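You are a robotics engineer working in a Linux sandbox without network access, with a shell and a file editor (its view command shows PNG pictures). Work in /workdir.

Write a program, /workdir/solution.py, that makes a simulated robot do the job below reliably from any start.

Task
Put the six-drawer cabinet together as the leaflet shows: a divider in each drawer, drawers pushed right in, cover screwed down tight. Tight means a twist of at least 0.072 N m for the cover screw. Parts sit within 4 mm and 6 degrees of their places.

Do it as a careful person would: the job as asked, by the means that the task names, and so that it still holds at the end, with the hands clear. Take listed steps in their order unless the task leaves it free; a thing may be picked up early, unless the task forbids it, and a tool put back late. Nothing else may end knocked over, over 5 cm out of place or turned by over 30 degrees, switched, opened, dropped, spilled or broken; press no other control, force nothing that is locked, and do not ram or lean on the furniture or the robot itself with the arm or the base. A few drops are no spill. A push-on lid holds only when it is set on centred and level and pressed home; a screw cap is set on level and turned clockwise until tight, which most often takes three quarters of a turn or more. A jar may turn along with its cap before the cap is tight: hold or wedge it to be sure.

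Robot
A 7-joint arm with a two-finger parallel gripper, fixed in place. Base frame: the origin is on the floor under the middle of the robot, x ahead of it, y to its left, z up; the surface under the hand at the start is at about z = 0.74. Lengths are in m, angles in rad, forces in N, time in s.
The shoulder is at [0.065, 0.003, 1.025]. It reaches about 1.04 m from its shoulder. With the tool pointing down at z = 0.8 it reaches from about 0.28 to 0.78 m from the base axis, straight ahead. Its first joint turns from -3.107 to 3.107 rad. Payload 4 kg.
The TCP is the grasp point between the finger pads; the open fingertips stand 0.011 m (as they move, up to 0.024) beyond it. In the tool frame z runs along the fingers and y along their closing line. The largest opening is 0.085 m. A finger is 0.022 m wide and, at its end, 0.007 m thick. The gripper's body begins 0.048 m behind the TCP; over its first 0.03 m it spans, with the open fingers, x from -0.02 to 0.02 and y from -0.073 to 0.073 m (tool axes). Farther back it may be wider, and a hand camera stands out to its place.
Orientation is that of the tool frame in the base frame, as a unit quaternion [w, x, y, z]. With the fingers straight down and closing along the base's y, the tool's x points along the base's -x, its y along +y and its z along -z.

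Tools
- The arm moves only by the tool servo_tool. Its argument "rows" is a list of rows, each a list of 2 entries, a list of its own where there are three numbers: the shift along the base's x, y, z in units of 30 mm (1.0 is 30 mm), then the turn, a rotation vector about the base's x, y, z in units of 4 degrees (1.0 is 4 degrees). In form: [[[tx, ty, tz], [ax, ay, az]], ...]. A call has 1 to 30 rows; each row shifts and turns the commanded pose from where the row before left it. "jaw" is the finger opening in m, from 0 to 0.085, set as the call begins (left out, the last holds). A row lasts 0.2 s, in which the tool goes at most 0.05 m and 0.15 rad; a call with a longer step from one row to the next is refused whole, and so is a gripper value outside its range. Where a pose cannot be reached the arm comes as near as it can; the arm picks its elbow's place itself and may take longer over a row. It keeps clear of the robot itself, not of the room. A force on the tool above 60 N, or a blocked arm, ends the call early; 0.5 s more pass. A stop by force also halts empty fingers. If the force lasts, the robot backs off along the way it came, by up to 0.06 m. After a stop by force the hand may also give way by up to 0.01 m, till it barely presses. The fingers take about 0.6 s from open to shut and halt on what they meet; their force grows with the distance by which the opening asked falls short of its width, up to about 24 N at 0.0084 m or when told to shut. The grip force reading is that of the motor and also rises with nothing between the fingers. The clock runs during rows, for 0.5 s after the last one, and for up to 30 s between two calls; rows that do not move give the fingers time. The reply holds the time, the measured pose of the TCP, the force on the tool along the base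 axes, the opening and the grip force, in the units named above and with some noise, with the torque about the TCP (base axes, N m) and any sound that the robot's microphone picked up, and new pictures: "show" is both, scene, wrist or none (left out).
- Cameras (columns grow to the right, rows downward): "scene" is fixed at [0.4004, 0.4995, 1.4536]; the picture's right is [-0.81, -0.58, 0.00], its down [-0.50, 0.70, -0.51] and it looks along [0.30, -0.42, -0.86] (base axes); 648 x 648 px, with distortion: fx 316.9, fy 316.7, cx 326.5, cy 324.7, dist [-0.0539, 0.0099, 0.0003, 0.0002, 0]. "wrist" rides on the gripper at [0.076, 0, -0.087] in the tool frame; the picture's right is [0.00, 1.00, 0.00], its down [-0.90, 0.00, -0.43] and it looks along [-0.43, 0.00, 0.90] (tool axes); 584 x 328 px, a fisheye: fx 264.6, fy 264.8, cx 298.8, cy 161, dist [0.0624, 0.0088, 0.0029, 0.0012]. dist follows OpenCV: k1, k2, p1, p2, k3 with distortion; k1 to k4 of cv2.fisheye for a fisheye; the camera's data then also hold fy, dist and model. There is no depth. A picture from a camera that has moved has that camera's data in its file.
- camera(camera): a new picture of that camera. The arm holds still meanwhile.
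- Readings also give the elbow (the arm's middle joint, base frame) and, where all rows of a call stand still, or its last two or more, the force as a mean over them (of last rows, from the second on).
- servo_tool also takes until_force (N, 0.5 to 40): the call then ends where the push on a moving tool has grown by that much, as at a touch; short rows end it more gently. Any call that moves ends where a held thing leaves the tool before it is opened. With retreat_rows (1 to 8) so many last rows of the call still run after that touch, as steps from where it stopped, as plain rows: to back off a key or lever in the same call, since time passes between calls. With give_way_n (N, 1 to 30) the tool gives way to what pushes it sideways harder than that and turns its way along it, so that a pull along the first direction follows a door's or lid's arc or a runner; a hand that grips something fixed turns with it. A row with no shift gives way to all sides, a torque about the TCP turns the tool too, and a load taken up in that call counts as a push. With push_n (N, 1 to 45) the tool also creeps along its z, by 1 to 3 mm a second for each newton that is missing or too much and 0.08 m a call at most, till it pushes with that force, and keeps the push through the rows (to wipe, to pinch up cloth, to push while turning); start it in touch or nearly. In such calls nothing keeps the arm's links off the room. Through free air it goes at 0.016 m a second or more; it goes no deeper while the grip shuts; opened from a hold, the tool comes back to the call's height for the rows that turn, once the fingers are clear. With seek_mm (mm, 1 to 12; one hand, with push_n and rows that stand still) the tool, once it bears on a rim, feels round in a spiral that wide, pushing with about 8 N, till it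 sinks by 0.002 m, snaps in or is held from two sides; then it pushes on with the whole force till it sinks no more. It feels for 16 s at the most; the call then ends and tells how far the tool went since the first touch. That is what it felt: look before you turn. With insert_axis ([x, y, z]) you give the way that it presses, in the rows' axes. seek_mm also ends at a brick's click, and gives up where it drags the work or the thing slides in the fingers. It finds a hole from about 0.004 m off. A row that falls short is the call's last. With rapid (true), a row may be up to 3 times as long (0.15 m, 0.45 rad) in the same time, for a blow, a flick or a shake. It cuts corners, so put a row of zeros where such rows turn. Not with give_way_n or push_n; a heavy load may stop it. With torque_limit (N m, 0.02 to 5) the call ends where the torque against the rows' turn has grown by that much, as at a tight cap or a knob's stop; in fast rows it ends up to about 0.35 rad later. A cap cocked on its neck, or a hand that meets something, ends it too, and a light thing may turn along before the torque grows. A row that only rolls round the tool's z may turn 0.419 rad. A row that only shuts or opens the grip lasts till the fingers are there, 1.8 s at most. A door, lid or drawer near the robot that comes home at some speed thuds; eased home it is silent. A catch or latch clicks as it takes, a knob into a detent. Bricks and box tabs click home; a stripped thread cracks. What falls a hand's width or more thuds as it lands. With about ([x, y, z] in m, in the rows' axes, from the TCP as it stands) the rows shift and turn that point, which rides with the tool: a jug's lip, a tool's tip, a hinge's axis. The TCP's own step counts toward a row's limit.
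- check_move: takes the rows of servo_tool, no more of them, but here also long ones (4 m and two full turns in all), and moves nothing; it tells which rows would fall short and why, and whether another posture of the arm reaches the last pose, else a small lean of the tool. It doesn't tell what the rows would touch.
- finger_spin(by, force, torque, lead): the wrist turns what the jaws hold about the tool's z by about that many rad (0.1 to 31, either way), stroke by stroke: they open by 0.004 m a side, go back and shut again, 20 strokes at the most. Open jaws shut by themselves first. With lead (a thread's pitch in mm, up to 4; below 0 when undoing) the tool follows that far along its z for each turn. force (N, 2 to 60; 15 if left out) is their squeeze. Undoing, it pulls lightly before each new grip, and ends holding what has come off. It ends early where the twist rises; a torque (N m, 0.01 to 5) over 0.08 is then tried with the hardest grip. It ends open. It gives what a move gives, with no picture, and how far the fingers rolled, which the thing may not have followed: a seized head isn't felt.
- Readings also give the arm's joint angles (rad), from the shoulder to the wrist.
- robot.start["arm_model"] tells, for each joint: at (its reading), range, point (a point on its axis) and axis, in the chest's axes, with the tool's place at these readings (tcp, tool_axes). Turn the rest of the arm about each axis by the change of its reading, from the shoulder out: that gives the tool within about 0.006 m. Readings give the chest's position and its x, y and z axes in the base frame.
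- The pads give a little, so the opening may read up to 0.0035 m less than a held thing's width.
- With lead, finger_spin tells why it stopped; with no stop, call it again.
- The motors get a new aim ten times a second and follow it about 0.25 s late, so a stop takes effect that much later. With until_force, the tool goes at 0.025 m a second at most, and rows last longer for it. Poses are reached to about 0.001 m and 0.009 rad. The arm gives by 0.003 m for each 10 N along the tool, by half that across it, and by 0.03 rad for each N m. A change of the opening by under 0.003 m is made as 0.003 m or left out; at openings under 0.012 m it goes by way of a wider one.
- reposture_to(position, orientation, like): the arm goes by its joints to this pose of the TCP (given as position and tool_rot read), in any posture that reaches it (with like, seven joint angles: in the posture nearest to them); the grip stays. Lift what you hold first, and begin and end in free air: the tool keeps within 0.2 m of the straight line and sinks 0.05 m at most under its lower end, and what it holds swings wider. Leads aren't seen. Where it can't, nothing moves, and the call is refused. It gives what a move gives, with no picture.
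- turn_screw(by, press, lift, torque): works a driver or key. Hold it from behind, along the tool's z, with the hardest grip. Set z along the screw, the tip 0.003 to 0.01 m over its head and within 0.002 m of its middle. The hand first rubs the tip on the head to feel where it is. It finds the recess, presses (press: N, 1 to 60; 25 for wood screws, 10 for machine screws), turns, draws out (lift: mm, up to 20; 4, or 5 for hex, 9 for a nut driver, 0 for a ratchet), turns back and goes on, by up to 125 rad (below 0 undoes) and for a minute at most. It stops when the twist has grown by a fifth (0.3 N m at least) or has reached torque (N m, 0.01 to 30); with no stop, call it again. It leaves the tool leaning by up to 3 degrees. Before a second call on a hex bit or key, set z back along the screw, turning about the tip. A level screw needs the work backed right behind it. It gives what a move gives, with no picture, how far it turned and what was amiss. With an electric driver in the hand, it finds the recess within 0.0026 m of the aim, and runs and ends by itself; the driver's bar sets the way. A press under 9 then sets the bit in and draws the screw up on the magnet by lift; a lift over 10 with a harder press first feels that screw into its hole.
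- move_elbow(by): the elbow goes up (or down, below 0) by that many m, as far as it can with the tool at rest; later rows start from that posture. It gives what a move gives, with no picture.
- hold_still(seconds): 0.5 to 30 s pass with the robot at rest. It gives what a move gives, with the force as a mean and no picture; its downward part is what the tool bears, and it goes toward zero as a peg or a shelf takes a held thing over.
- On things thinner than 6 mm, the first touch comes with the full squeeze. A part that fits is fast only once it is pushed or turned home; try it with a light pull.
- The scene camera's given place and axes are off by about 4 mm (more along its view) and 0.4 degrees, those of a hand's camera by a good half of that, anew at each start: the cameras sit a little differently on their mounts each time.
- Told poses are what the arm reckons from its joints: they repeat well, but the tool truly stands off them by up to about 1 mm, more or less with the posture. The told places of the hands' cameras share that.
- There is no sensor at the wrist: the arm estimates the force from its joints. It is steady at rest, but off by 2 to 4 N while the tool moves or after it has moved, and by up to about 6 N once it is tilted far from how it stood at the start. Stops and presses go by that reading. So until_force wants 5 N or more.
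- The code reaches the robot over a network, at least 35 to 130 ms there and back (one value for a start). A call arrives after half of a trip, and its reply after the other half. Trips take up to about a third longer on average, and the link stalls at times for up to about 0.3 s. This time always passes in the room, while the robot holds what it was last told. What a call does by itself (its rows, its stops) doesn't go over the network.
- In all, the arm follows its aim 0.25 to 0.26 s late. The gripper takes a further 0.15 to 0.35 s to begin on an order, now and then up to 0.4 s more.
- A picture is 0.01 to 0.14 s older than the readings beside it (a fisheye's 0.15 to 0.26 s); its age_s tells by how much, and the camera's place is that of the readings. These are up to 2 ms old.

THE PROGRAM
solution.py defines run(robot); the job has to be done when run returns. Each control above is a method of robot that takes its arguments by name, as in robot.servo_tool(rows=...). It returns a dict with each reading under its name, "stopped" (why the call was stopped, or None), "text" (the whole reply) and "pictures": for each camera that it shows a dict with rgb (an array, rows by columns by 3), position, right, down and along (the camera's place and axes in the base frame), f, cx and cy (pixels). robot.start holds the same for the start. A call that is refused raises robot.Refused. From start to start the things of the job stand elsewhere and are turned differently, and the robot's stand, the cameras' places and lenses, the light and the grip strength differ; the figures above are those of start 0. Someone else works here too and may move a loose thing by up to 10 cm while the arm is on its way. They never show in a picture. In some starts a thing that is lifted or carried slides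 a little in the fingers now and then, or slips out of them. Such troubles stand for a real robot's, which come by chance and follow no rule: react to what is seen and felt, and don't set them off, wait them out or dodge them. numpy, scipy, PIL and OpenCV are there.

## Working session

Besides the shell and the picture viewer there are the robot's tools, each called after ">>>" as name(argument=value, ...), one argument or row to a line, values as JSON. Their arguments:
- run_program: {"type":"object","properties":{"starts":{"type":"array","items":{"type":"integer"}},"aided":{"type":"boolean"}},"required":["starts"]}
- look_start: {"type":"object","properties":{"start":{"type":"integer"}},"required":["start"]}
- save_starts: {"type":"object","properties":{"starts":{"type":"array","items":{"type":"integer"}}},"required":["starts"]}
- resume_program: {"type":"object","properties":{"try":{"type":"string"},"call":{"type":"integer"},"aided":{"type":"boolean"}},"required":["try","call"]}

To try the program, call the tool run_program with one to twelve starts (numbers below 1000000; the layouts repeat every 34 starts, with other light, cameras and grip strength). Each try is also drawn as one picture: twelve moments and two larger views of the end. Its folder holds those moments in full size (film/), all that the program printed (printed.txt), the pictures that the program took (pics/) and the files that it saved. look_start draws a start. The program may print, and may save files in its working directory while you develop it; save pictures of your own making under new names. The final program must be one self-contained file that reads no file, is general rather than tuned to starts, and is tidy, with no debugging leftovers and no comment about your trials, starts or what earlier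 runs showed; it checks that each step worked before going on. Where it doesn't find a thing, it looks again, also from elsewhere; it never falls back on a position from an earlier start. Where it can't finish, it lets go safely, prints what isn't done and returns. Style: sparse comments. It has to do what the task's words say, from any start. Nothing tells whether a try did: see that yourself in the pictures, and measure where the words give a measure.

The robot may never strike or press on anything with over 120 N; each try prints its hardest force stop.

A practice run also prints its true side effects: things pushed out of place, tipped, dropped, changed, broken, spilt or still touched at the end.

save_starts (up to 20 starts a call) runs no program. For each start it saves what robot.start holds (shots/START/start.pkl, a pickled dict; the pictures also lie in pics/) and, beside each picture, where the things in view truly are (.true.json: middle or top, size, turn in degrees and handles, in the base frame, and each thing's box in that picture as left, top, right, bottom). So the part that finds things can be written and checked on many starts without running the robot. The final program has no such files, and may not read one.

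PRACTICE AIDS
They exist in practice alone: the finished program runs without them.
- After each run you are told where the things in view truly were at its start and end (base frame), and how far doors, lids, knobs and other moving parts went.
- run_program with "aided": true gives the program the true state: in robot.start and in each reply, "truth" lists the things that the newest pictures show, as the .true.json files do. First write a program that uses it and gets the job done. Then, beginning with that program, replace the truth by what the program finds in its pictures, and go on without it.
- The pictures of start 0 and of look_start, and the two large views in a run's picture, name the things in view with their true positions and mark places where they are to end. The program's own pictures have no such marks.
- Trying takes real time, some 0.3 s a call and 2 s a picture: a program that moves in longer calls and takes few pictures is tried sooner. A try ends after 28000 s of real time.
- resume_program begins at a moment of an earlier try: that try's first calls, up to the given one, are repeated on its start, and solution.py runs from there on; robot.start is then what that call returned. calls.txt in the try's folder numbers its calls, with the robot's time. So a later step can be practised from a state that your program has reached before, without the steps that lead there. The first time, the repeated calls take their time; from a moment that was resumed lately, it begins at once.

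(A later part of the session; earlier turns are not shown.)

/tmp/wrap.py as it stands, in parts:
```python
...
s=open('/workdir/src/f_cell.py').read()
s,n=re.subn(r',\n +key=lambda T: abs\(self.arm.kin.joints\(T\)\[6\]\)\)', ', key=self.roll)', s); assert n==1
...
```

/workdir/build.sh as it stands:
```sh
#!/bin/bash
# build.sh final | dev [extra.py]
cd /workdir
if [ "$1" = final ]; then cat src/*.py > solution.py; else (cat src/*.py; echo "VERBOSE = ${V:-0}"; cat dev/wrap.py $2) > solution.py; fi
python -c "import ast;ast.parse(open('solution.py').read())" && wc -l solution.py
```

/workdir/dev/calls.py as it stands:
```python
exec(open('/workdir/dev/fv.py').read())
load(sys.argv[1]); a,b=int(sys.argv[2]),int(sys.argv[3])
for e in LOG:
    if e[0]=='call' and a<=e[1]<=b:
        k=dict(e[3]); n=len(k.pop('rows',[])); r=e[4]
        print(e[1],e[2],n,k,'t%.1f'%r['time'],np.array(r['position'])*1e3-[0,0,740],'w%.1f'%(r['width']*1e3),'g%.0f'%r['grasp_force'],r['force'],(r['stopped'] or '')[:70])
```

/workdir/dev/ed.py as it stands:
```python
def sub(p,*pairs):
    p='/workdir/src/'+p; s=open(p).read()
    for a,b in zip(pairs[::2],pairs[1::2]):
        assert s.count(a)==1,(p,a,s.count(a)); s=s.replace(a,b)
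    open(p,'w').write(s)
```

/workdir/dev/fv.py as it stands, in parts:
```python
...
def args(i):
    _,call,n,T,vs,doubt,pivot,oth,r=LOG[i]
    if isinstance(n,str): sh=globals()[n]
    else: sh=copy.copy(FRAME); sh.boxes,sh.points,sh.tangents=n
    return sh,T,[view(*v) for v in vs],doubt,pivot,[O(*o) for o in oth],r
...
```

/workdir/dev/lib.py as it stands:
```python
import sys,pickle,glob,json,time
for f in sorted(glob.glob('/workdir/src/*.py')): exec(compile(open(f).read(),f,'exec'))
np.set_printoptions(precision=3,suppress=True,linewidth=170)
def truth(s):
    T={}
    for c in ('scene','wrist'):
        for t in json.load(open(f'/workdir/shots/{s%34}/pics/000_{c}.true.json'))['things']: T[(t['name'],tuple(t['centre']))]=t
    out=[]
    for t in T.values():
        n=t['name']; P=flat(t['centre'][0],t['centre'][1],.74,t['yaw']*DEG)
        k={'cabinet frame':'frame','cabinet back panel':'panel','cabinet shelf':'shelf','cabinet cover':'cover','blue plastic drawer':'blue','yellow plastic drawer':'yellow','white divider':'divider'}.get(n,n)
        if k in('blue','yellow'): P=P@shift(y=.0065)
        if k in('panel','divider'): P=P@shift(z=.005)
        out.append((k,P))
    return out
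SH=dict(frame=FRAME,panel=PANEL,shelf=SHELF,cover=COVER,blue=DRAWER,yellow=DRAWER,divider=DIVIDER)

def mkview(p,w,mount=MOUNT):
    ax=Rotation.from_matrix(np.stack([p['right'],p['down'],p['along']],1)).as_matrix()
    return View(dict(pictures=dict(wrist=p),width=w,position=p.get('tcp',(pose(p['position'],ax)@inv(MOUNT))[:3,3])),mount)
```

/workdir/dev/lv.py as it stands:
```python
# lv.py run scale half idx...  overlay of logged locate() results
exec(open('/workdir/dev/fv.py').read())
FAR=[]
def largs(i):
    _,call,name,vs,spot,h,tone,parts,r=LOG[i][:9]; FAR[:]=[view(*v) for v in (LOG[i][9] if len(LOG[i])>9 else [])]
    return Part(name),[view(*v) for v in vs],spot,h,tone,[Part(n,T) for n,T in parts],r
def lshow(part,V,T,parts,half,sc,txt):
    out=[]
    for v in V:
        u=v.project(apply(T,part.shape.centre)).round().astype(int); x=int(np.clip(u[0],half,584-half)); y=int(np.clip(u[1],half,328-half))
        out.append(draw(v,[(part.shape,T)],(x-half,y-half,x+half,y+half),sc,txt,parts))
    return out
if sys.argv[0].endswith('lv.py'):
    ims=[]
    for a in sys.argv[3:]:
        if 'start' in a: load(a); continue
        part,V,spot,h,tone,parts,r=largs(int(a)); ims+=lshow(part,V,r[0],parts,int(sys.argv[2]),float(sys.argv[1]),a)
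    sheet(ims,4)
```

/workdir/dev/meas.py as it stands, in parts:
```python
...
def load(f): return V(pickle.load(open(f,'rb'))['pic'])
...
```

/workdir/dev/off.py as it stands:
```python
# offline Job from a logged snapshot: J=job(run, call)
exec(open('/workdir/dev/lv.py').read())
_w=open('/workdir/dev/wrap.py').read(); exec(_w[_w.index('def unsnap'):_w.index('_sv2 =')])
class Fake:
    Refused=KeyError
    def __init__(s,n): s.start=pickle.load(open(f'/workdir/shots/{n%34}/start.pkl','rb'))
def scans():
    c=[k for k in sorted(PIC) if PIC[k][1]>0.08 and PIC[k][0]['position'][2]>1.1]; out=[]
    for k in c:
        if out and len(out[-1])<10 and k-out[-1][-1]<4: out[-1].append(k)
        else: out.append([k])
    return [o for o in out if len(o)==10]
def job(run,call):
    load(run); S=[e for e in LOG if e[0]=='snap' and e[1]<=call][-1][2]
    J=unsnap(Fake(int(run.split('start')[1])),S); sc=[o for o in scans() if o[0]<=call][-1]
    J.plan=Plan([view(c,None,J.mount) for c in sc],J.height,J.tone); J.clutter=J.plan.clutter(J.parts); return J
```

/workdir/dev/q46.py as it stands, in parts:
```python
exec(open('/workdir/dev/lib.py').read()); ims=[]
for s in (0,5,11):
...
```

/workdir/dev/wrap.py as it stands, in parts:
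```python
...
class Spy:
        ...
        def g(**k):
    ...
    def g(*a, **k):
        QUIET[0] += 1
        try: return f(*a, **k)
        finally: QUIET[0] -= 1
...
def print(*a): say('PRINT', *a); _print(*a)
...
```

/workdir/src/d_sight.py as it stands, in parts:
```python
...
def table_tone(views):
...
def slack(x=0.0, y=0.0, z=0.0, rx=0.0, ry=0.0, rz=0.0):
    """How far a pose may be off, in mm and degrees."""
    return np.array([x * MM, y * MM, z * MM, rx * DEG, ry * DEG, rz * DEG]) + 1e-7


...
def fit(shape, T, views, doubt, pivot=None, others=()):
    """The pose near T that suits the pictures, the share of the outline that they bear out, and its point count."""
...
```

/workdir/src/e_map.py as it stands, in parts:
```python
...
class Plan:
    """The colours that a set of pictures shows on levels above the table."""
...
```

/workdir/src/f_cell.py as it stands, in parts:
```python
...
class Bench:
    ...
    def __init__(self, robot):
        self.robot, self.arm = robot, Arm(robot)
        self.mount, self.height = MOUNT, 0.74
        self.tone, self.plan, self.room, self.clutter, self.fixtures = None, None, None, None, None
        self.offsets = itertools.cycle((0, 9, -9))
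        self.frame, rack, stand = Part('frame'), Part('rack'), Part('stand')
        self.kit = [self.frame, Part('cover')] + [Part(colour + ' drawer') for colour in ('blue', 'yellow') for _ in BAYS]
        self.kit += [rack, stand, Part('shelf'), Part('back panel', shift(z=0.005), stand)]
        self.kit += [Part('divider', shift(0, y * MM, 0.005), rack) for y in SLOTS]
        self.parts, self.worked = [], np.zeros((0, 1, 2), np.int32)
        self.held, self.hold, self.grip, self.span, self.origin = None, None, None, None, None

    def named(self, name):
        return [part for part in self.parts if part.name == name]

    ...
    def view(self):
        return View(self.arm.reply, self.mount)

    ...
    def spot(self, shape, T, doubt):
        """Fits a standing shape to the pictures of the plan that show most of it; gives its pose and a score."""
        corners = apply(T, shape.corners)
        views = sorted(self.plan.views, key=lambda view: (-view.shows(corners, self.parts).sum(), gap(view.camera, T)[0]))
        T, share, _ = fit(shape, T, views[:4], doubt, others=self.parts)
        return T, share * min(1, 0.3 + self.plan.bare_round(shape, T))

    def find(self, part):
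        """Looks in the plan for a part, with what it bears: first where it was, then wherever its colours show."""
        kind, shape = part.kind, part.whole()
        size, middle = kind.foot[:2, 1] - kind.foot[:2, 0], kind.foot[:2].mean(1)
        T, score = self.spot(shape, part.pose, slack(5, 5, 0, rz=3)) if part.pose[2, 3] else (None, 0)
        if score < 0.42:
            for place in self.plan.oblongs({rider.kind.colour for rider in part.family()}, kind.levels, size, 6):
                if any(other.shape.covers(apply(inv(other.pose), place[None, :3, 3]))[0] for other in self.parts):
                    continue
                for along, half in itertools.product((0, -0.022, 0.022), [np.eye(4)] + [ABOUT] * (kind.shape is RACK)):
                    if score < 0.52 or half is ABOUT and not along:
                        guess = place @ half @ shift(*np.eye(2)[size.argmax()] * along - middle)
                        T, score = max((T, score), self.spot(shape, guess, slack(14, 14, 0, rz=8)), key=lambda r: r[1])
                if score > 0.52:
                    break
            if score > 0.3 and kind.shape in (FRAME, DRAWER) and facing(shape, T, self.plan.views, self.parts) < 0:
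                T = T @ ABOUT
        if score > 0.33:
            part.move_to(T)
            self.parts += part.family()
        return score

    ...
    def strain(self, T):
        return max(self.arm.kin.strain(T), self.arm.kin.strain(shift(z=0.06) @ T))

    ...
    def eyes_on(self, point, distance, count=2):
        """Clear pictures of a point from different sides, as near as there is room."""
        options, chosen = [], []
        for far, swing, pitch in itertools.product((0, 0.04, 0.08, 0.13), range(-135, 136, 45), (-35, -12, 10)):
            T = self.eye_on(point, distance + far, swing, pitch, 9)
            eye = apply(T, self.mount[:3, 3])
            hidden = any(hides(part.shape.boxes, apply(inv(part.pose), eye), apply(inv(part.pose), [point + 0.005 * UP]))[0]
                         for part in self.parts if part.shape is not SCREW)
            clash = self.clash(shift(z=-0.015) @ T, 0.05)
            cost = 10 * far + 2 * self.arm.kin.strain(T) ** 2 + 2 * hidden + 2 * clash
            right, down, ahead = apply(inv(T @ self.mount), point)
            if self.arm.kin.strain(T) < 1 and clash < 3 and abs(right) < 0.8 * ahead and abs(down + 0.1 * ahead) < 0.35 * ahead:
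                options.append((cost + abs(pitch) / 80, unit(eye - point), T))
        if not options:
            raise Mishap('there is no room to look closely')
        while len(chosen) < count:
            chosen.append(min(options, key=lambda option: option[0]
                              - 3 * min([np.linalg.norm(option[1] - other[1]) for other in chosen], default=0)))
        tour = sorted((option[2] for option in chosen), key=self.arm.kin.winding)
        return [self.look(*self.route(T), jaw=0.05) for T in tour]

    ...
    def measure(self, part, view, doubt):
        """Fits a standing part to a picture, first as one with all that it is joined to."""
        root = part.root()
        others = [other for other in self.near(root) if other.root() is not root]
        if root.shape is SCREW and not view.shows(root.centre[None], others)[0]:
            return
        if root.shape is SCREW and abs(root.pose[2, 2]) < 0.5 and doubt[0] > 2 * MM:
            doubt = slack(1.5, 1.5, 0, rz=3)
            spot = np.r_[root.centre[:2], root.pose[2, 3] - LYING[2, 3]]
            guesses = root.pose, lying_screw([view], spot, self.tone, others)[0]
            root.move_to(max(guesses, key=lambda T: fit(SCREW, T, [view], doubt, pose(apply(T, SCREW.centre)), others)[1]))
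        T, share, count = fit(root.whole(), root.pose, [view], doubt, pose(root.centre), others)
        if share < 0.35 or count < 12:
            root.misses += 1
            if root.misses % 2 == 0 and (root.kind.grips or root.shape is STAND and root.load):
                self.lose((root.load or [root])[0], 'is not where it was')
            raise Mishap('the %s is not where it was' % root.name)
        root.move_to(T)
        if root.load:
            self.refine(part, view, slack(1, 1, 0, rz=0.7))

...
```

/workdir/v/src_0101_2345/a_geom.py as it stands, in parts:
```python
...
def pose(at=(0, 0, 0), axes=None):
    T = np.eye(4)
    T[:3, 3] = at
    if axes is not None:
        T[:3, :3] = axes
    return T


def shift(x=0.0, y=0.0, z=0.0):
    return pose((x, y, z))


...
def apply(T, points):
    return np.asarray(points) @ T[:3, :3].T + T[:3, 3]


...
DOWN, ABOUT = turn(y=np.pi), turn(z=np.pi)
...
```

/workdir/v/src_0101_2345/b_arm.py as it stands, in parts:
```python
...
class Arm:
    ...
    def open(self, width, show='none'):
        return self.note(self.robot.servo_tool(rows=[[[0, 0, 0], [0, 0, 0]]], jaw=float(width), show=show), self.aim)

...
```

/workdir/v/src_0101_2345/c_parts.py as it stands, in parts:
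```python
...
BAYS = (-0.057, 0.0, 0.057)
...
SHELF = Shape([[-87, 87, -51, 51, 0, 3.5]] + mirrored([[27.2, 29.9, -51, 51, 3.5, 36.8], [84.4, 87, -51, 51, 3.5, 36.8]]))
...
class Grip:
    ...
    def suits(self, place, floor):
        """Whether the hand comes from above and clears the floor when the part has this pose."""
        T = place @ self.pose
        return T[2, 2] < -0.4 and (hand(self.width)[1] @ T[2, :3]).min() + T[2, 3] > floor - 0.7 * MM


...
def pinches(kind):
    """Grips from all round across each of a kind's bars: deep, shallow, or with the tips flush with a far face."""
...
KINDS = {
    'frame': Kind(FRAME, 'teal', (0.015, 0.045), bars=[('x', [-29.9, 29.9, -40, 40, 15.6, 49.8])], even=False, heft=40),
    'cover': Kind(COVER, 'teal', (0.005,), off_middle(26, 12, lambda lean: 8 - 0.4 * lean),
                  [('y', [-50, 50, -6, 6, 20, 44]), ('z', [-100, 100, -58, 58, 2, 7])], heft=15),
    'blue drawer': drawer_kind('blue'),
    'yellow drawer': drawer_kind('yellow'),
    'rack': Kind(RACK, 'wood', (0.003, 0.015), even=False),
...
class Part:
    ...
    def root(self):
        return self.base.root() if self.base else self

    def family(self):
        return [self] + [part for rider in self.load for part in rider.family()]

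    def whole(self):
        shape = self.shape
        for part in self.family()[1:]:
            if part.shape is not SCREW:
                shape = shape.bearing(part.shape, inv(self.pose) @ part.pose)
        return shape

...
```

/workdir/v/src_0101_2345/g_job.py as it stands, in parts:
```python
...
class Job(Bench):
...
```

```bash
cd /workdir && python - <<'E'
exec(open('/workdir/dev/ed.py').read())
sub('f_cell.py',
'''                T = T @ ABOUT
        if score > 0.33:
''','''                T = T @ ABOUT
        if score > 0.3 and kind.shape is SHELF:
            T, score = max((self.spot(shape, T @ shift(x), slack(4, 4, 0, rz=2)) for x in BAYS), key=lambda r: r[1])
        if score > 0.33:
''',
'''        T, share, count = fit(root.whole(), root.pose, [view], doubt, pose(root.centre), others)
''','''        # The shelf looks much the same one bay along.
        guesses = [root.pose @ shift(x) for x in (BAYS if root.shape is SHELF else [0])]
        T, share, count = max((fit(root.whole(), T, [view], doubt, pose(apply(T, root.shape.centre)), others) for T in guesses),
                              key=lambda r: r[1])
''')
E
cat > dev/q52.py <<'E'
exec(open('/workdir/dev/off.py').read())
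for run in sorted(glob.glob('/workdir/runs/04[46]*')):
    load(run); out=[]
    for i,e in enumerate(LOG):
        if e[0]=='fit' and isinstance(e[2],str) and e[2]=='SHELF' and e[5] is not None and e[5][0]>0.003 and len(out)<3:
            sh,T,V,d,p,o,r=args(i); out.append([round(float(fit(sh,T@shift(x),V,d,pose(apply(T@shift(x),sh.centre)),o)[1]),2) for x in BAYS])
    J=job(run,16 if 0 else [e[1] for e in LOG if e[0]=='snap'][0]); s=J.named('shelf')[0]; J.parts.remove(s)
    print(run[-12:],out,'plan',[round(float(J.spot(SHELF,s.pose@shift(x),slack(4,4,0,rz=2))[1]),2) for x in BAYS],flush=True)
E
python dev/q52.py
```

```text
/044_start10 [[0.56, 0.69, 0.49]] plan [0.53, 0.62, 0.41]
/044_start17 [[0.56, 0.75, 0.58]] plan [0.64, 0.76, 0.56]
/044_start22 [[0.54, 0.73, 0.53], [0.54, 0.73, 0.54], [0.57, 0.68, 0.48]] plan [0.54, 0.72, 0.6]
/044_start31 [[0.49, 0.69, 0.61]] plan [0.5, 0.65, 0.51]
/044_start33 [[0.49, 0.67, 0.52]] plan [0.5, 0.66, 0.5]
/044_start55 [[0.57, 0.78, 0.57]] plan [0.53, 0.7, 0.5]
046_start108 [[0.47, 0.66, 0.54]] plan [0.42, 0.56, 0.47]
046_start109 [[0.39, 0.6, 0.79], [0.56, 0.74, 0.66], [0.57, 0.79, 0.65]] plan [0.4, 0.56, 0.76]
046_start110 [[0.58, 0.8, 0.62]] plan [0.5, 0.67, 0.51]
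046_start111 [[0.54, 0.74, 0.59]] plan [0.51, 0.7, 0.51]
046_start118 [[0.54, 0.69, 0.52], [0.46, 0.57, 0.46], [0.48, 0.7, 0.52]] plan [0.49, 0.66, 0.57]
046_start121 [[0.56, 0.78, 0.62]] plan [0.52, 0.75, 0.59]
046_start124 [[0.68, 0.85, 0.62], [0.59, 0.81, 0.59]] plan [0.55, 0.72, 0.6]
046_start126 [[0.49, 0.72, 0.55]] plan [0.52, 0.68, 0.5]
```

```bash
cd /workdir && cat > dev/q53.py <<'E'
exec(open('/workdir/dev/off.py').read())
for run in sorted(glob.glob('/workdir/runs/04[46]*'))[::2]:
    load(run); sn=[e[1] for e in LOG if e[0]=='snap']
    for c in (sn[0],sn[-1]):
        J=job(run,c); out=[]
        for n,ax,p in (('rack',1,.034),('stand',0,.03),('cover',0,.03),('frame',0,.057)):
            for s in J.named(n)[:1]:
                if s.base or (c!=sn[0] and n!='rack'): continue
                keep=list(J.parts); J.parts=[q for q in J.parts if q not in s.family()]
                out.append((n,[round(float(J.spot(s.whole(),s.pose@shift(*np.eye(2)[ax]*k*p),slack(4,4,0,rz=2))[1]),2) for k in (-1,0,1)])); J.parts=keep
        print(run[-8:],c,out,flush=True)
E
python dev/q53.py | tr -d "'(),"
```

```text
_start10 15 [rack [0.6 0.74 0.61] stand [0.43 0.63 0.43] cover [0.44 0.83 0.55] frame [0.33 0.7 0.36]]
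_start10 521 [rack [0.67 0.84 0.66]]
_start22 15 [rack [0.59 0.75 0.63] stand [0.44 0.68 0.45] cover [0.48 0.83 0.46] frame [0.34 0.7 0.38]]
_start22 558 [rack [0.6 0.75 0.6]]
_start33 15 [rack [0.6 0.74 0.61] stand [0.48 0.71 0.51] cover [0.49 0.88 0.59] frame [0.27 0.65 0.29]]
_start33 493 [rack [0.67 0.84 0.66]]
start108 15 [rack [0.56 0.68 0.55] stand [0.44 0.64 0.42] cover [0.56 0.87 0.52] frame [0.35 0.6 0.28]]
start108 493 [rack [0.6 0.78 0.63]]
start110 15 [rack [0.59 0.76 0.62] stand [0.37 0.59 0.38] cover [0.5 0.88 0.5] frame [0.4 0.71 0.36]]
start110 667 [rack [0.62 0.82 0.63]]
start118 15 [rack [0.61 0.75 0.61] stand [0.42 0.64 0.41] cover [0.45 0.88 0.46] frame [0.37 0.7 0.36]]
start118 841 [rack [0.62 0.79 0.62]]
start124 15 [rack [0.61 0.76 0.64] stand [0.45 0.67 0.42] cover [0.47 0.84 0.48] frame [0.34 0.7 0.37]]
start124 1840 [rack [0.59 0.81 0.62]]
```

```bash
cd /workdir && python - <<'E'
exec(open('/workdir/dev/ed.py').read())
sub('f_cell.py',
'''        if score > 0.3 and kind.shape is SHELF:
            T, score = max((self.spot(shape, T @ shift(x), slack(4, 4, 0, rz=2)) for x in BAYS), key=lambda r: r[1])
        if score > 0.33:
''','''        if score > 0.33:
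            # A long part looks much the same one bay or slot along.
            step = np.eye(2)[size.argmax()] * (0.057 if kind.shape is SHELF else 0.034)
            beside = [self.spot(shape, T @ shift(*way * step), slack(*3 + 250 * step, 0, rz=2)) for way in (-1, 1)]
            T, score = max([(T, score)] + [(place, merit - 0.04) for place, merit in beside], key=lambda r: r[1])
''',
'''        # The shelf looks much the same one bay along.
        guesses = [root.pose @ shift(x) for x in (BAYS if root.shape is SHELF else [0])]
        T, share, count = max((fit(root.whole(), T, [view], doubt, pose(apply(T, root.shape.centre)), others) for T in guesses),
                              key=lambda r: r[1])
''','''        guesses = [root.pose @ shift(x) for x in (BAYS if root.shape is SHELF else [0])]
        fits = [fit(root.whole(), T, [view], doubt, pose(apply(T, root.shape.centre)), others) for T in guesses]
        T, share, count = max(fits, key=lambda r: r[1])
''')
sub('f_cell.py','''            if self.arm.kin.strain(T) < 1 and clash < 3 and abs(right) < 0.8 * ahead and abs(down + 0.1 * ahead) < 0.35 * ahead:
''','''            framed = abs(right) < 0.8 * ahead and abs(down + 0.1 * ahead) < 0.35 * ahead
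            if framed and self.arm.kin.strain(T) < 1 and clash < 3:
''')
E
awk 'length>125 {print FILENAME": "FNR}' src/*.py
cat > dev/q54.py <<'E'
exec(open('/workdir/dev/off.py').read())
# first survey again, from the logged pictures, against the truth
for run in sorted(glob.glob('/workdir/runs/04[46]*'))[int(sys.argv[1])::2]:
    load(run); n=int(run.split('start')[1]); J=Job(Fake(n)); V=[view(c) for c in scans()[0]]; J.tone=table_tone(V); J.plan=Plan(V,J.height,J.tone); t=time.process_time()
    sc=[J.find(p) for p in J.kit if not p.base]; TR=truth(n); err=[]
    for p in J.parts:
        k={'back panel':'panel','blue drawer':'blue','yellow drawer':'yellow'}.get(p.name,p.name)
        err.append((min([np.linalg.norm((P-p.pose)[:2,3]) for kk,P in TR if kk==k],default=0)*1e3,p.name))
    print(run[-8:],len(J.parts),'min %.2f'%min(sc),'worst',[(round(e),n) for e,n in sorted(err)[-2:]],'%.0fs'%(time.process_time()-t),flush=True)
E
(python dev/q54.py 0 > v/o0.txt 2>&1 &  python dev/q54.py 1 > v/o1.txt 2>&1; wait); cat v/o0.txt v/o1.txt
```

```text
_start10 18 min 0.51 worst [(3, 'yellow drawer'), (3, 'yellow drawer')] 17s
_start22 18 min 0.48 worst [(5, 'back panel'), (6, 'shelf')] 21s
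_start33 18 min 0.35 worst [(5, 'divider'), (7, 'frame')] 32s
start108 18 min 0.41 worst [(5, 'blue drawer'), (8, 'cover')] 32s
start110 18 min 0.52 worst [(4, 'divider'), (5, 'divider')] 12s
start118 18 min 0.43 worst [(2, 'back panel'), (3, 'shelf')] 21s
start124 18 min 0.48 worst [(5, 'yellow drawer'), (5, 'blue drawer')] 14s
_start17 18 min 0.52 worst [(4, 'yellow drawer'), (5, 'blue drawer')] 16s
_start31 18 min 0.50 worst [(2, 'shelf'), (4, 'back panel')] 17s
_start55 18 min 0.47 worst [(3, 'divider'), (3, 'back panel')] 17s
start109 18 min 0.57 worst [(5, 'back panel'), (5, 'shelf')] 13s
start111 18 min 0.52 worst [(3, 'divider'), (4, 'divider')] 13s
start121 18 min 0.45 worst [(5, 'back panel'), (5, 'shelf')] 21s
start126 18 min 0.54 worst [(5, 'yellow drawer'), (5, 'cover')] 12s
```

```bash
cd /workdir && for r in 108 111; do grep -B9 -A1 "MISHAP" runs/046_start$r/log.txt | grep -vE "found|calib|specks" | cut -c1-120; done | head -60; cat > dev/q55.py <<'E'
exec(open('/workdir/dev/lib.py').read())
def rep():
    print({n:(len(pinches(k)),[sum(any(g.suits(s,0) for s in st) for g in pinches(k)) for st in k.stances],sum(g.suits(k.stances[0][0],0) for g in k.grips)) for n,k in KINDS.items() if k.bars or n=='screw'})
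rep()
exec(open('/workdir/v/src_0101_2030/c_parts.py').read()); rep()
E
python dev/q55.py | sed 's/np.int64//g'
```

```text
 488  1325    fit 1489 SCREW (0.3 -0.3 -0.0 | -0.0 0.0 -1.3) 0.62/51
 488  1325    fit 1490 SCREW (0.3 -0.3 -0.0 | -0.0 0.0 -1.3) 0.62/51
 488  1325 take screw w8 c0.72 None
 489  1330    fit 1494 SCREW (-0.8 -0.1 -0.0 | 0.0 -0.0 -0.4) 0.73/53
 489  1330    fit 1495 SCREW (0.7 0.8 -0.0 | -0.0 0.0 -0.2) 0.54/52
 489  1330    lying [0.7399, 0.1074] 105 0.73 0.78
 489  1330    fit 1496 SCREW (-1.5 -0.5 -0.0 | -0.0 0.0 -1.0) 0.65/53
 489  1330    fit 1497 SCREW (-0.1 0.0 -0.0 | 0.0 -0.0 0.2) 0.74/53
 489  1330    fit 1498 SCREW (-0.1 0.0 -0.0 | 0.0 -0.0 0.2) 0.74/53
 489  1330   MISHAP in take the screw has come to lie awkwardly
 489  1330 recover 
 469  1360    fit 1483 SCREW (-0.3 -0.0 -0.0 | 0.0 -0.0 -1.7) 0.66/50
 469  1360    fit 1484 SCREW (0.6 0.0 0.0 | -0.0 0.0 -0.3) 0.45/54
 469  1360    lying [0.7801, 0.1098] -112 0.66 0.9
 469  1360    fit 1485 SCREW (-0.8 0.0 -0.0 | 0.0 -0.0 -1.7) 0.66/50
 469  1360    fit 1486 SCREW (-0.0 -0.0 0.0 | 0.0 -0.0 -1.3) 0.70/49
 469  1360    fit 1487 SCREW (-0.0 -0.0 0.0 | 0.0 -0.0 -1.3) 0.70/49
 471  1364    fit 1493 SCREW (0.5 0.6 -0.0 | 0.0 -0.0 -0.2) 0.54/52
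 473  1366    settle 0.56 -> 0.17 in 1
 476  1372 release 
 477  1373   MISHAP in take the screw is not taken
 477  1373 recover 
{'frame': (504, [368], 0), 'cover': (1296, [398], (10)), 'blue drawer': (3016, [903, 1682, 483], (2)), 'yellow drawer': (3016, [903, 1682, 483], (2)), 'shelf': (2902, [1832, 1980, 164], (8)), 'back panel': (2204, [684, 1380, 316], (10)), 'divider': (3640, [996, 472], (2)), 'screw': (476, [476], (1))}
{'frame': (504, [368], 0), 'cover': (1296, [398], (10)), 'blue drawer': (3016, [903, 1682, 483], (2)), 'yellow drawer': (3016, [903, 1682, 483], (2)), 'shelf': (2902, [1832, 1980, 164], (10)), 'back panel': (2220, [684, 1392, 316], (10)), 'divider': (3640, [996, 472], (2)), 'screw': (476, [476], (1))}
```

```bash
cd /workdir && python dev/calls.py 046_start111 470 478 | cut -c1-170; awk '$1+0>=462 && $1+0<=560' runs/046_start111/log.txt | grep -E "take|transfer|fetch|lying|MISHAP|feel" | cut -c1-120; V=0 ./build.sh dev
```

```text
470 servo_tool 3 {'show': 'none'} t1361.7 [775.3 115.5  53.9] w32.9 g0 [-0.3, -1.2, 0.3] 
471 servo_tool 7 {'show': 'wrist', 'until_force': 8} t1363.7 [778.7 110.5  31.1] w32.9 g0 [-1.0, 0.5, 1.5] 
472 servo_tool 1 {'show': 'none'} t1364.5 [780.6 110.2  28.1] w32.9 g0 [0.8, 0.4, -1.2] 
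473 servo_tool 1 {'show': 'none'} t1366.1 [780.2 110.2  26.6] w32.9 g0 [1.6, -1.2, -0.3] 
474 servo_tool 2 {'show': 'none', 'until_force': 8} t1367.9 [780.3 110.2  25.6] w32.9 g0 [0.1, 0.5, 0.6] 
475 servo_tool 4 {'show': 'none', 'until_force': 5} t1370.1 [780.7 110.4  25.4] w31.8 g0 [-1.4, -1.0, 3.0] 
476 servo_tool 1 {'jaw': 0.0, 'show': 'wrist'} t1371.5 [780.5 109.8  26.2] w18.9 g39 [-0.4, 0.4, 6.6] 
477 servo_tool 1 {'jaw': 0.028454877703986903, 'show': 'none'} t1373.1 [780.1 109.8  25.9] w28.5 g0 [0.1, -0.4, 1.2] 
478 servo_tool 5 {'show': 'none'} t1374.7 [773.4 118.9  62.1] w28.5 g0 [1.1, -1.6, 0.5] 
 468  1342    lying [0.7809, 0.1098] -110 0.69 0.81
 468  1342 fetch screw 
 468  1342 transfer screw 0 w16 c0.51 (60, 0) 
 468  1342 take screw w16 c0.51 (60, 0)
 469  1360    lying [0.7801, 0.1098] -112 0.66 0.9
 477  1373   MISHAP in take the screw is not taken
 509  1477    lying [0.7799, 0.1108] -116 0.64 0.84
 509  1477 fetch screw 
 509  1477 transfer screw 0 w9 c0.31 (180, 0) 
 509  1477 take screw w9 c0.31 (180, 0)
 511  1503    lying [0.7808, 0.1104] -118 0.7 0.79
 524  1524    lying [0.7804, 0.01] -114 0.65 0.82
 524  1524 take screw w8 c0.72 None
 526  1535    lying [0.7802, 0.0106] -115 0.62 0.84
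 533  1544 feel_in cover 
2296 solution.py
```

>>> run_program(
  starts=[121,124,109,118,112,113,114,115],
  aided=true,
)

```text
start 121: the program ran to its end; ended at 2120 s after 682 calls; force stops 0; side effects: none; picture: runs/047_start121/film.png
truly, at the start (base frame, m): cabinet frame middle [0.573, 0.078, 0.786], turned 175.0 degrees; cabinet back panel middle [0.587, -0.167, 0.78], turned -92.0 degrees; cabinet shelf middle [0.711, -0.117, 0.758], turned -71.0 degrees; blue plastic drawer middle [0.472, 0.299, 0.756], turned -91.0 degrees; white divider middle [0.438, 0.199, 0.758], turned -85.0 degrees; blue plastic drawer middle [0.546, 0.522, 0.756], turned 123.0 degrees; white divider middle [0.472, 0.203, 0.758], turned -85.0 degrees; blue plastic drawer middle [0.751, 0.409, 0.756], turned -97.0 degrees; white divider middle [0.506, 0.206, 0.758], turned -85.0 degrees; yellow plastic drawer middle [0.515, 0.396, 0.756], turned -109.0 degrees; white divider middle [0.54, 0.209, 0.758], turned -85.0 degrees; yellow plastic drawer middle [0.704, 0.33, 0.756], turned -89.0 degrees; white divider middle [0.574, 0.212, 0.758], turned -85.0 degrees; yellow plastic drawer middle [0.711, 0.53, 0.756], turned 16.0 degrees; white divider middle [0.608, 0.216, 0.758], turned -85.0 degrees; cabinet cover middle [0.472, -0.208, 0.762], turned -90.0 degrees
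truly, at the end (base frame, m): cabinet frame middle [0.573, 0.077, 0.786], turned 175.0 degrees; cabinet shelf middle [0.574, 0.08, 0.808], turned -5.0 degrees; blue plastic drawer middle [0.63, 0.079, 0.772], turned 174.0 degrees; blue plastic drawer middle [0.574, 0.085, 0.772], turned 175.0 degrees; blue plastic drawer middle [0.517, 0.09, 0.772], turned 174.0 degrees; yellow plastic drawer middle [0.631, 0.08, 0.81], turned 174.0 degrees; yellow plastic drawer middle [0.574, 0.084, 0.81], turned 175.0 degrees; yellow plastic drawer middle [0.518, 0.09, 0.81], turned 175.0 degrees; cabinet cover middle [0.573, 0.077, 0.848], turned -5.0 degrees; cover screw middle [0.666, 0.069, 0.827], turned 68.0 degrees; slotted panel block middle [0.588, -0.167, 0.75], turned -92.0 degrees; slotted divider block middle [0.543, 0.209, 0.747], turned -85.0 degrees
The cabinet is assembled.

start 124: the program ran to its end; ended at 2926 s after 876 calls; force stops 0; side effects: none; picture: runs/047_start124/film.png
truly, at the start (base frame, m): cabinet frame middle [0.74, -0.074, 0.786], turned 8.0 degrees; cabinet back panel middle [0.591, -0.315, 0.78], turned -107.0 degrees; cabinet shelf middle [0.803, -0.272, 0.758], turned -109.0 degrees; blue plastic drawer middle [0.562, 0.219, 0.756], turned -86.0 degrees; white divider middle [0.537, 0.105, 0.758], turned -80.0 degrees; blue plastic drawer middle [0.552, 0.408, 0.756], turned -123.0 degrees; white divider middle [0.57, 0.111, 0.758], turned -80.0 degrees; blue plastic drawer middle [0.69, 0.297, 0.756], turned -96.0 degrees; white divider middle [0.603, 0.117, 0.758], turned -80.0 degrees; yellow plastic drawer middle [0.559, 0.301, 0.756], turned -90.0 degrees; white divider middle [0.637, 0.123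, 0.758], turned -80.0 degrees; yellow plastic drawer middle [0.719, 0.218, 0.756], turned -90.0 degrees; white divider middle [0.67, 0.129, 0.758], turned -80.0 degrees; yellow plastic drawer middle [0.691, 0.445, 0.756], turned -13.0 degrees; white divider middle [0.704, 0.135, 0.758], turned -80.0 degrees; cabinet cover middle [0.545, -0.078, 0.762], turned 89.0 degrees
truly, at the end (base frame, m): cabinet frame middle [0.688, -0.038, 0.786], turned 83.0 degrees; cabinet back panel middle [0.637, -0.032, 0.791], turned 83.0 degrees; cabinet cover middle [0.688, -0.039, 0.848], turned -97.0 degrees; cover screw middle [0.676, -0.132, 0.827], turned 110.0 degrees; cover screw middle [0.7, 0.055, 0.827], turned -128.0 degrees; slotted divider block middle [0.639, 0.123, 0.747], turned -80.0 degrees
The cabinet is assembled.

start 109: the program ran to its end; ended at 1812 s after 547 calls; force stops 0; side effects: none; picture: runs/047_start109/film.png
truly, at the start (base frame, m): cabinet frame middle [0.557, -0.119, 0.786], turned 9.0 degrees; cabinet back panel middle [0.53, -0.376, 0.78], turned -87.0 degrees; cabinet shelf middle [0.655, -0.374, 0.758], turned -88.0 degrees; blue plastic drawer middle [0.47, 0.171, 0.756], turned -87.0 degrees; white divider middle [0.419, 0.037, 0.758], turned -75.0 degrees; blue plastic drawer middle [0.428, 0.408, 0.756], turned -46.0 degrees; white divider middle [0.451, 0.046, 0.758], turned -75.0 degrees; blue plastic drawer middle [0.622, 0.257, 0.756], turned -99.0 degrees; white divider middle [0.484, 0.055, 0.758], turned -75.0 degrees; yellow plastic drawer middle [0.471, 0.287, 0.756], turned -79.0 degrees; white divider middle [0.517, 0.064, 0.758], turned -75.0 degrees; yellow plastic drawer middle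 [0.618, 0.168, 0.756], turned -90.0 degrees; white divider middle [0.55, 0.073, 0.758], turned -75.0 degrees; yellow plastic drawer middle [0.666, 0.395, 0.756], turned -115.0 degrees; white divider middle [0.583, 0.082, 0.758], turned -75.0 degrees; cabinet cover middle [0.429, -0.309, 0.762], turned -88.0 degrees
truly, at the end (base frame, m): cabinet frame middle [0.557, -0.119, 0.786], turned 9.0 degrees; cabinet back panel middle [0.55, -0.068, 0.791], turned 9.0 degrees; cabinet shelf middle [0.558, -0.122, 0.808], turned -171.0 degrees; blue plastic drawer middle [0.615, -0.118, 0.772], turned 9.0 degrees; blue plastic drawer middle [0.502, -0.135, 0.772], turned 9.0 degrees; blue plastic drawer middle [0.559, -0.127, 0.772], turned 9.0 degrees; yellow plastic drawer middle [0.559, -0.126, 0.81], turned 9.0 degrees; yellow plastic drawer middle [0.502, -0.135, 0.81], turned 9.0 degrees; yellow plastic drawer middle [0.616, -0.117, 0.81], turned 9.0 degrees; cabinet cover middle [0.557, -0.119, 0.848], turned 9.0 degrees; cover screw middle [0.65, -0.105, 0.827], turned -71.0 degrees; slotted divider block middle [0.522, 0.066, 0.747], turned -75.0 degrees
The cabinet is assembled.

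start 118: the program ran to its end; ended at 2334 s after 731 calls; force stops 0; side effects: none; picture: runs/047_start118/film.png
truly, at the start (base frame, m): cabinet frame middle [0.559, 0.103, 0.786], turned 56.0 degrees; cabinet back panel middle [0.635, -0.127, 0.78], turned -95.0 degrees; cabinet shelf middle [0.788, -0.185, 0.758], turned 0.0 degrees; blue plastic drawer middle [0.459, 0.368, 0.756], turned -90.0 degrees; white divider middle [0.457, 0.278, 0.758], turned -86.0 degrees; blue plastic drawer middle [0.447, 0.542, 0.756], turned -105.0 degrees; white divider middle [0.491, 0.281, 0.758], turned -86.0 degrees; blue plastic drawer middle [0.654, 0.48, 0.756], turned -99.0 degrees; white divider middle [0.525, 0.283, 0.758], turned -86.0 degrees; yellow plastic drawer middle [0.515, 0.446, 0.756], turned -88.0 degrees; white divider middle [0.559, 0.286, 0.758], turned -86.0 degrees; yellow plastic drawer middle [0.682, 0.391, 0.756], turned -95.0 degrees; white divider middle [0.593, 0.289, 0.758], turned -86.0 degrees; yellow plastic drawer middle [0.642, 0.602, 0.756], turned -163.0 degrees; white divider middle [0.627, 0.291, 0.758], turned -86.0 degrees; cabinet cover middle [0.448, -0.145, 0.762], turned -87.0 degrees
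truly, at the end (base frame, m): cabinet frame middle [0.559, 0.103, 0.786], turned 56.0 degrees; cabinet back panel middle [0.517, 0.132, 0.791], turned 56.0 degrees; yellow plastic drawer middle [0.534, 0.05, 0.81], turned 57.0 degrees; yellow plastic drawer middle [0.565, 0.098, 0.81], turned 57.0 degrees; yellow plastic drawer middle [0.597, 0.146, 0.81], turned 56.0 degrees; cabinet cover middle [0.559, 0.102, 0.848], turned 56.0 degrees; cover screw middle [0.612, 0.181, 0.827], turned -133.0 degrees; slotted panel block middle [0.635, -0.127, 0.75], turned -95.0 degrees; slotted divider block middle [0.562, 0.286, 0.747], turned -86.0 degrees
The cabinet is assembled.

start 112: the program ran to its end; ended at 2127 s after 728 calls; force stops 0; side effects: none; picture: runs/047_start112/film.png
truly, at the start (base frame, m): cabinet frame middle [0.455, 0.032, 0.786], turned 9.0 degrees; cabinet back panel middle [0.62, -0.253, 0.78], turned -79.0 degrees; cabinet shelf middle [0.683, -0.02, 0.758], turned 178.0 degrees; blue plastic drawer middle [0.488, 0.258, 0.756], turned -87.0 degrees; white divider middle [0.413, 0.153, 0.758], turned -83.0 degrees; blue plastic drawer middle [0.473, 0.468, 0.756], turned -10.0 degrees; white divider middle [0.447, 0.157, 0.758], turned -83.0 degrees; blue plastic drawer middle [0.685, 0.371, 0.756], turned -79.0 degrees; white divider middle [0.481, 0.161, 0.758], turned -83.0 degrees; yellow plastic drawer middle [0.526, 0.34, 0.756], turned -90.0 degrees; white divider middle [0.515, 0.166, 0.758], turned -83.0 degrees; yellow plastic drawer middle [0.618, 0.268, 0.756], turned -90.0 degrees; white divider middle [0.548, 0.17, 0.758], turned -83.0 degrees; yellow plastic drawer middle [0.642, 0.491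, 0.756], turned 95.0 degrees; white divider middle [0.582, 0.174, 0.758], turned -83.0 degrees; cabinet cover middle [0.429, -0.167, 0.762], turned -88.0 degrees
truly, at the end (base frame, m): cabinet frame middle [0.455, 0.033, 0.786], turned 9.0 degrees; cabinet back panel middle [0.447, 0.084, 0.791], turned 9.0 degrees; yellow plastic drawer middle [0.457, 0.025, 0.81], turned 9.0 degrees; yellow plastic drawer middle [0.401, 0.017, 0.81], turned 9.0 degrees; yellow plastic drawer middle [0.513, 0.034, 0.81], turned 9.0 degrees; cabinet cover middle [0.455, 0.033, 0.848], turned 9.0 degrees; cover screw middle [0.362, 0.019, 0.827], turned -21.0 degrees; slotted divider block middle [0.518, 0.166, 0.747], turned -83.0 degrees; slotted panel block middle [0.621, -0.253, 0.75], turned -79.0 degrees; leaflet middle [0.892, 0.051, 0.873], turned -92.0 degrees
The cabinet is assembled.

start 113: the program ran to its end; ended at 1753 s after 522 calls; force stops 0; side effects: none; picture: runs/047_start113/film.png
truly, at the start (base frame, m): cabinet frame middle [0.621, -0.031, 0.786], turned -10.0 degrees; cabinet back panel middle [0.547, -0.213, 0.78], turned -86.0 degrees; cabinet shelf middle [0.672, -0.234, 0.758], turned -72.0 degrees; blue plastic drawer middle [0.452, 0.275, 0.756], turned -88.0 degrees; white divider middle [0.385, 0.151, 0.758], turned -82.0 degrees; blue plastic drawer middle [0.435, 0.466, 0.756], turned -87.0 degrees; white divider middle [0.419, 0.156, 0.758], turned -82.0 degrees; blue plastic drawer middle [0.614, 0.355, 0.756], turned -86.0 degrees; white divider middle [0.453, 0.16, 0.758], turned -82.0 degrees; yellow plastic drawer middle [0.425, 0.385, 0.756], turned -99.0 degrees; white divider middle [0.487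, 0.164, 0.758], turned -82.0 degrees; yellow plastic drawer middle [0.712, 0.259, 0.756], turned -103.0 degrees; white divider middle [0.52, 0.169, 0.758], turned -82.0 degrees; yellow plastic drawer middle [0.673, 0.5, 0.756], turned -170.0 degrees; white divider middle [0.554, 0.173, 0.758], turned -82.0 degrees; cabinet cover middle [0.419, -0.193, 0.762], turned 101.0 degrees
truly, at the end (base frame, m): cabinet frame middle [0.621, -0.03, 0.786], turned -9.0 degrees; cabinet back panel middle [0.629, 0.021, 0.791], turned -9.0 degrees; cabinet cover middle [0.621, -0.03, 0.848], turned 171.0 degrees; cover screw middle [0.714, -0.045, 0.827], turned 108.0 degrees; slotted divider block middle [0.49, 0.165, 0.747], turned -83.0 degrees; slotted panel block middle [0.548, -0.213, 0.75], turned -87.0 degrees
The cabinet is assembled.

start 114: the program ran to its end; ended at 1623 s after 545 calls; force stops 0; side effects: none; picture: runs/047_start114/film.png
truly, at the start (base frame, m): cabinet frame middle [0.515, 0.011, 0.786], turned 126.0 degrees; cabinet back panel middle [0.554, -0.224, 0.78], turned -92.0 degrees; cabinet shelf middle [0.686, -0.222, 0.758], turned -5.0 degrees; blue plastic drawer middle [0.442, 0.275, 0.756], turned -91.0 degrees; white divider middle [0.393, 0.191, 0.758], turned -93.0 degrees; blue plastic drawer middle [0.458, 0.46, 0.756], turned -110.0 degrees; white divider middle [0.427, 0.189, 0.758], turned -93.0 degrees; blue plastic drawer middle [0.635, 0.354, 0.756], turned -90.0 degrees; white divider middle [0.461, 0.188, 0.758], turned -93.0 degrees; yellow plastic drawer middle [0.464, 0.366, 0.756], turned -84.0 degrees; white divider middle [0.495, 0.186, 0.758], turned -93.0 degrees; yellow plastic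 drawer middle [0.623, 0.281, 0.756], turned -91.0 degrees; white divider middle [0.529, 0.185, 0.758], turned -93.0 degrees; yellow plastic drawer middle [0.691, 0.45, 0.756], turned -74.0 degrees; white divider middle [0.563, 0.183, 0.758], turned -93.0 degrees; cabinet cover middle [0.442, -0.239, 0.762], turned -88.0 degrees
truly, at the end (base frame, m): cabinet frame middle [0.515, 0.011, 0.786], turned 126.0 degrees; yellow plastic drawer middle [0.523, 0.015, 0.81], turned 126.0 degrees; yellow plastic drawer middle [0.555, -0.031, 0.81], turned 127.0 degrees; yellow plastic drawer middle [0.488, 0.06, 0.81], turned 126.0 degrees; cabinet cover middle [0.515, 0.01, 0.848], turned -54.0 degrees; slotted divider block middle [0.499, 0.186, 0.747], turned -93.0 degrees; slotted panel block middle [0.554, -0.224, 0.75], turned -92.0 degrees; leaflet middle [0.874, 0.064, 0.873], turned -90.0 degrees
The cabinet is assembled.

start 115: the program ran to its end; ended at 2080 s after 704 calls; force stops 0; side effects: none; picture: runs/047_start115/film.png
truly, at the start (base frame, m): cabinet frame middle [0.453, 0.07, 0.786], turned -168.0 degrees; cabinet back panel middle [0.49, -0.155, 0.78], turned -95.0 degrees; cabinet shelf middle [0.617, -0.125, 0.758], turned 108.0 degrees; blue plastic drawer middle [0.435, 0.313, 0.756], turned -80.0 degrees; white divider middle [0.395, 0.217, 0.758], turned -96.0 degrees; blue plastic drawer middle [0.468, 0.575, 0.756], turned -63.0 degrees; white divider middle [0.429, 0.213, 0.758], turned -96.0 degrees; blue plastic drawer middle [0.599, 0.395, 0.756], turned -89.0 degrees; white divider middle [0.462, 0.21, 0.758], turned -96.0 degrees; yellow plastic drawer middle [0.431, 0.459, 0.756], turned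 -83.0 degrees; white divider middle [0.496, 0.207, 0.758], turned -96.0 degrees; yellow plastic drawer middle [0.587, 0.313, 0.756], turned -86.0 degrees; white divider middle [0.53, 0.203, 0.758], turned -96.0 degrees; yellow plastic drawer middle [0.644, 0.505, 0.756], turned -125.0 degrees; white divider middle [0.564, 0.2, 0.758], turned -96.0 degrees; cabinet cover middle [0.381, -0.195, 0.762], turned -87.0 degrees
truly, at the end (base frame, m): cabinet frame middle [0.453, 0.07, 0.786], turned -168.0 degrees; cabinet back panel middle [0.463, 0.019, 0.791], turned 12.0 degrees; cabinet shelf middle [0.453, 0.072, 0.808], turned 12.0 degrees; blue plastic drawer middle [0.396, 0.065, 0.772], turned -169.0 degrees; blue plastic drawer middle [0.452, 0.077, 0.772], turned -168.0 degrees; blue plastic drawer middle [0.508, 0.089, 0.772], turned -168.0 degrees; yellow plastic drawer middle [0.508, 0.088, 0.81], turned -168.0 degrees; yellow plastic drawer middle [0.452, 0.077, 0.81], turned -169.0 degrees; yellow plastic drawer middle [0.396, 0.066, 0.81], turned -168.0 degrees; cabinet cover middle [0.453, 0.069, 0.848], turned 12.0 degrees; cover screw middle [0.545, 0.089, 0.827], turned -122.0 degrees; slotted panel block middle [0.491, -0.155, 0.75], turned -95.0 degrees; slotted divider block middle [0.5, 0.206, 0.747], turned -96.0 degrees; leaflet middle [0.838, -0.019, 0.873], turned -97.0 degrees
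The cabinet is assembled.
```

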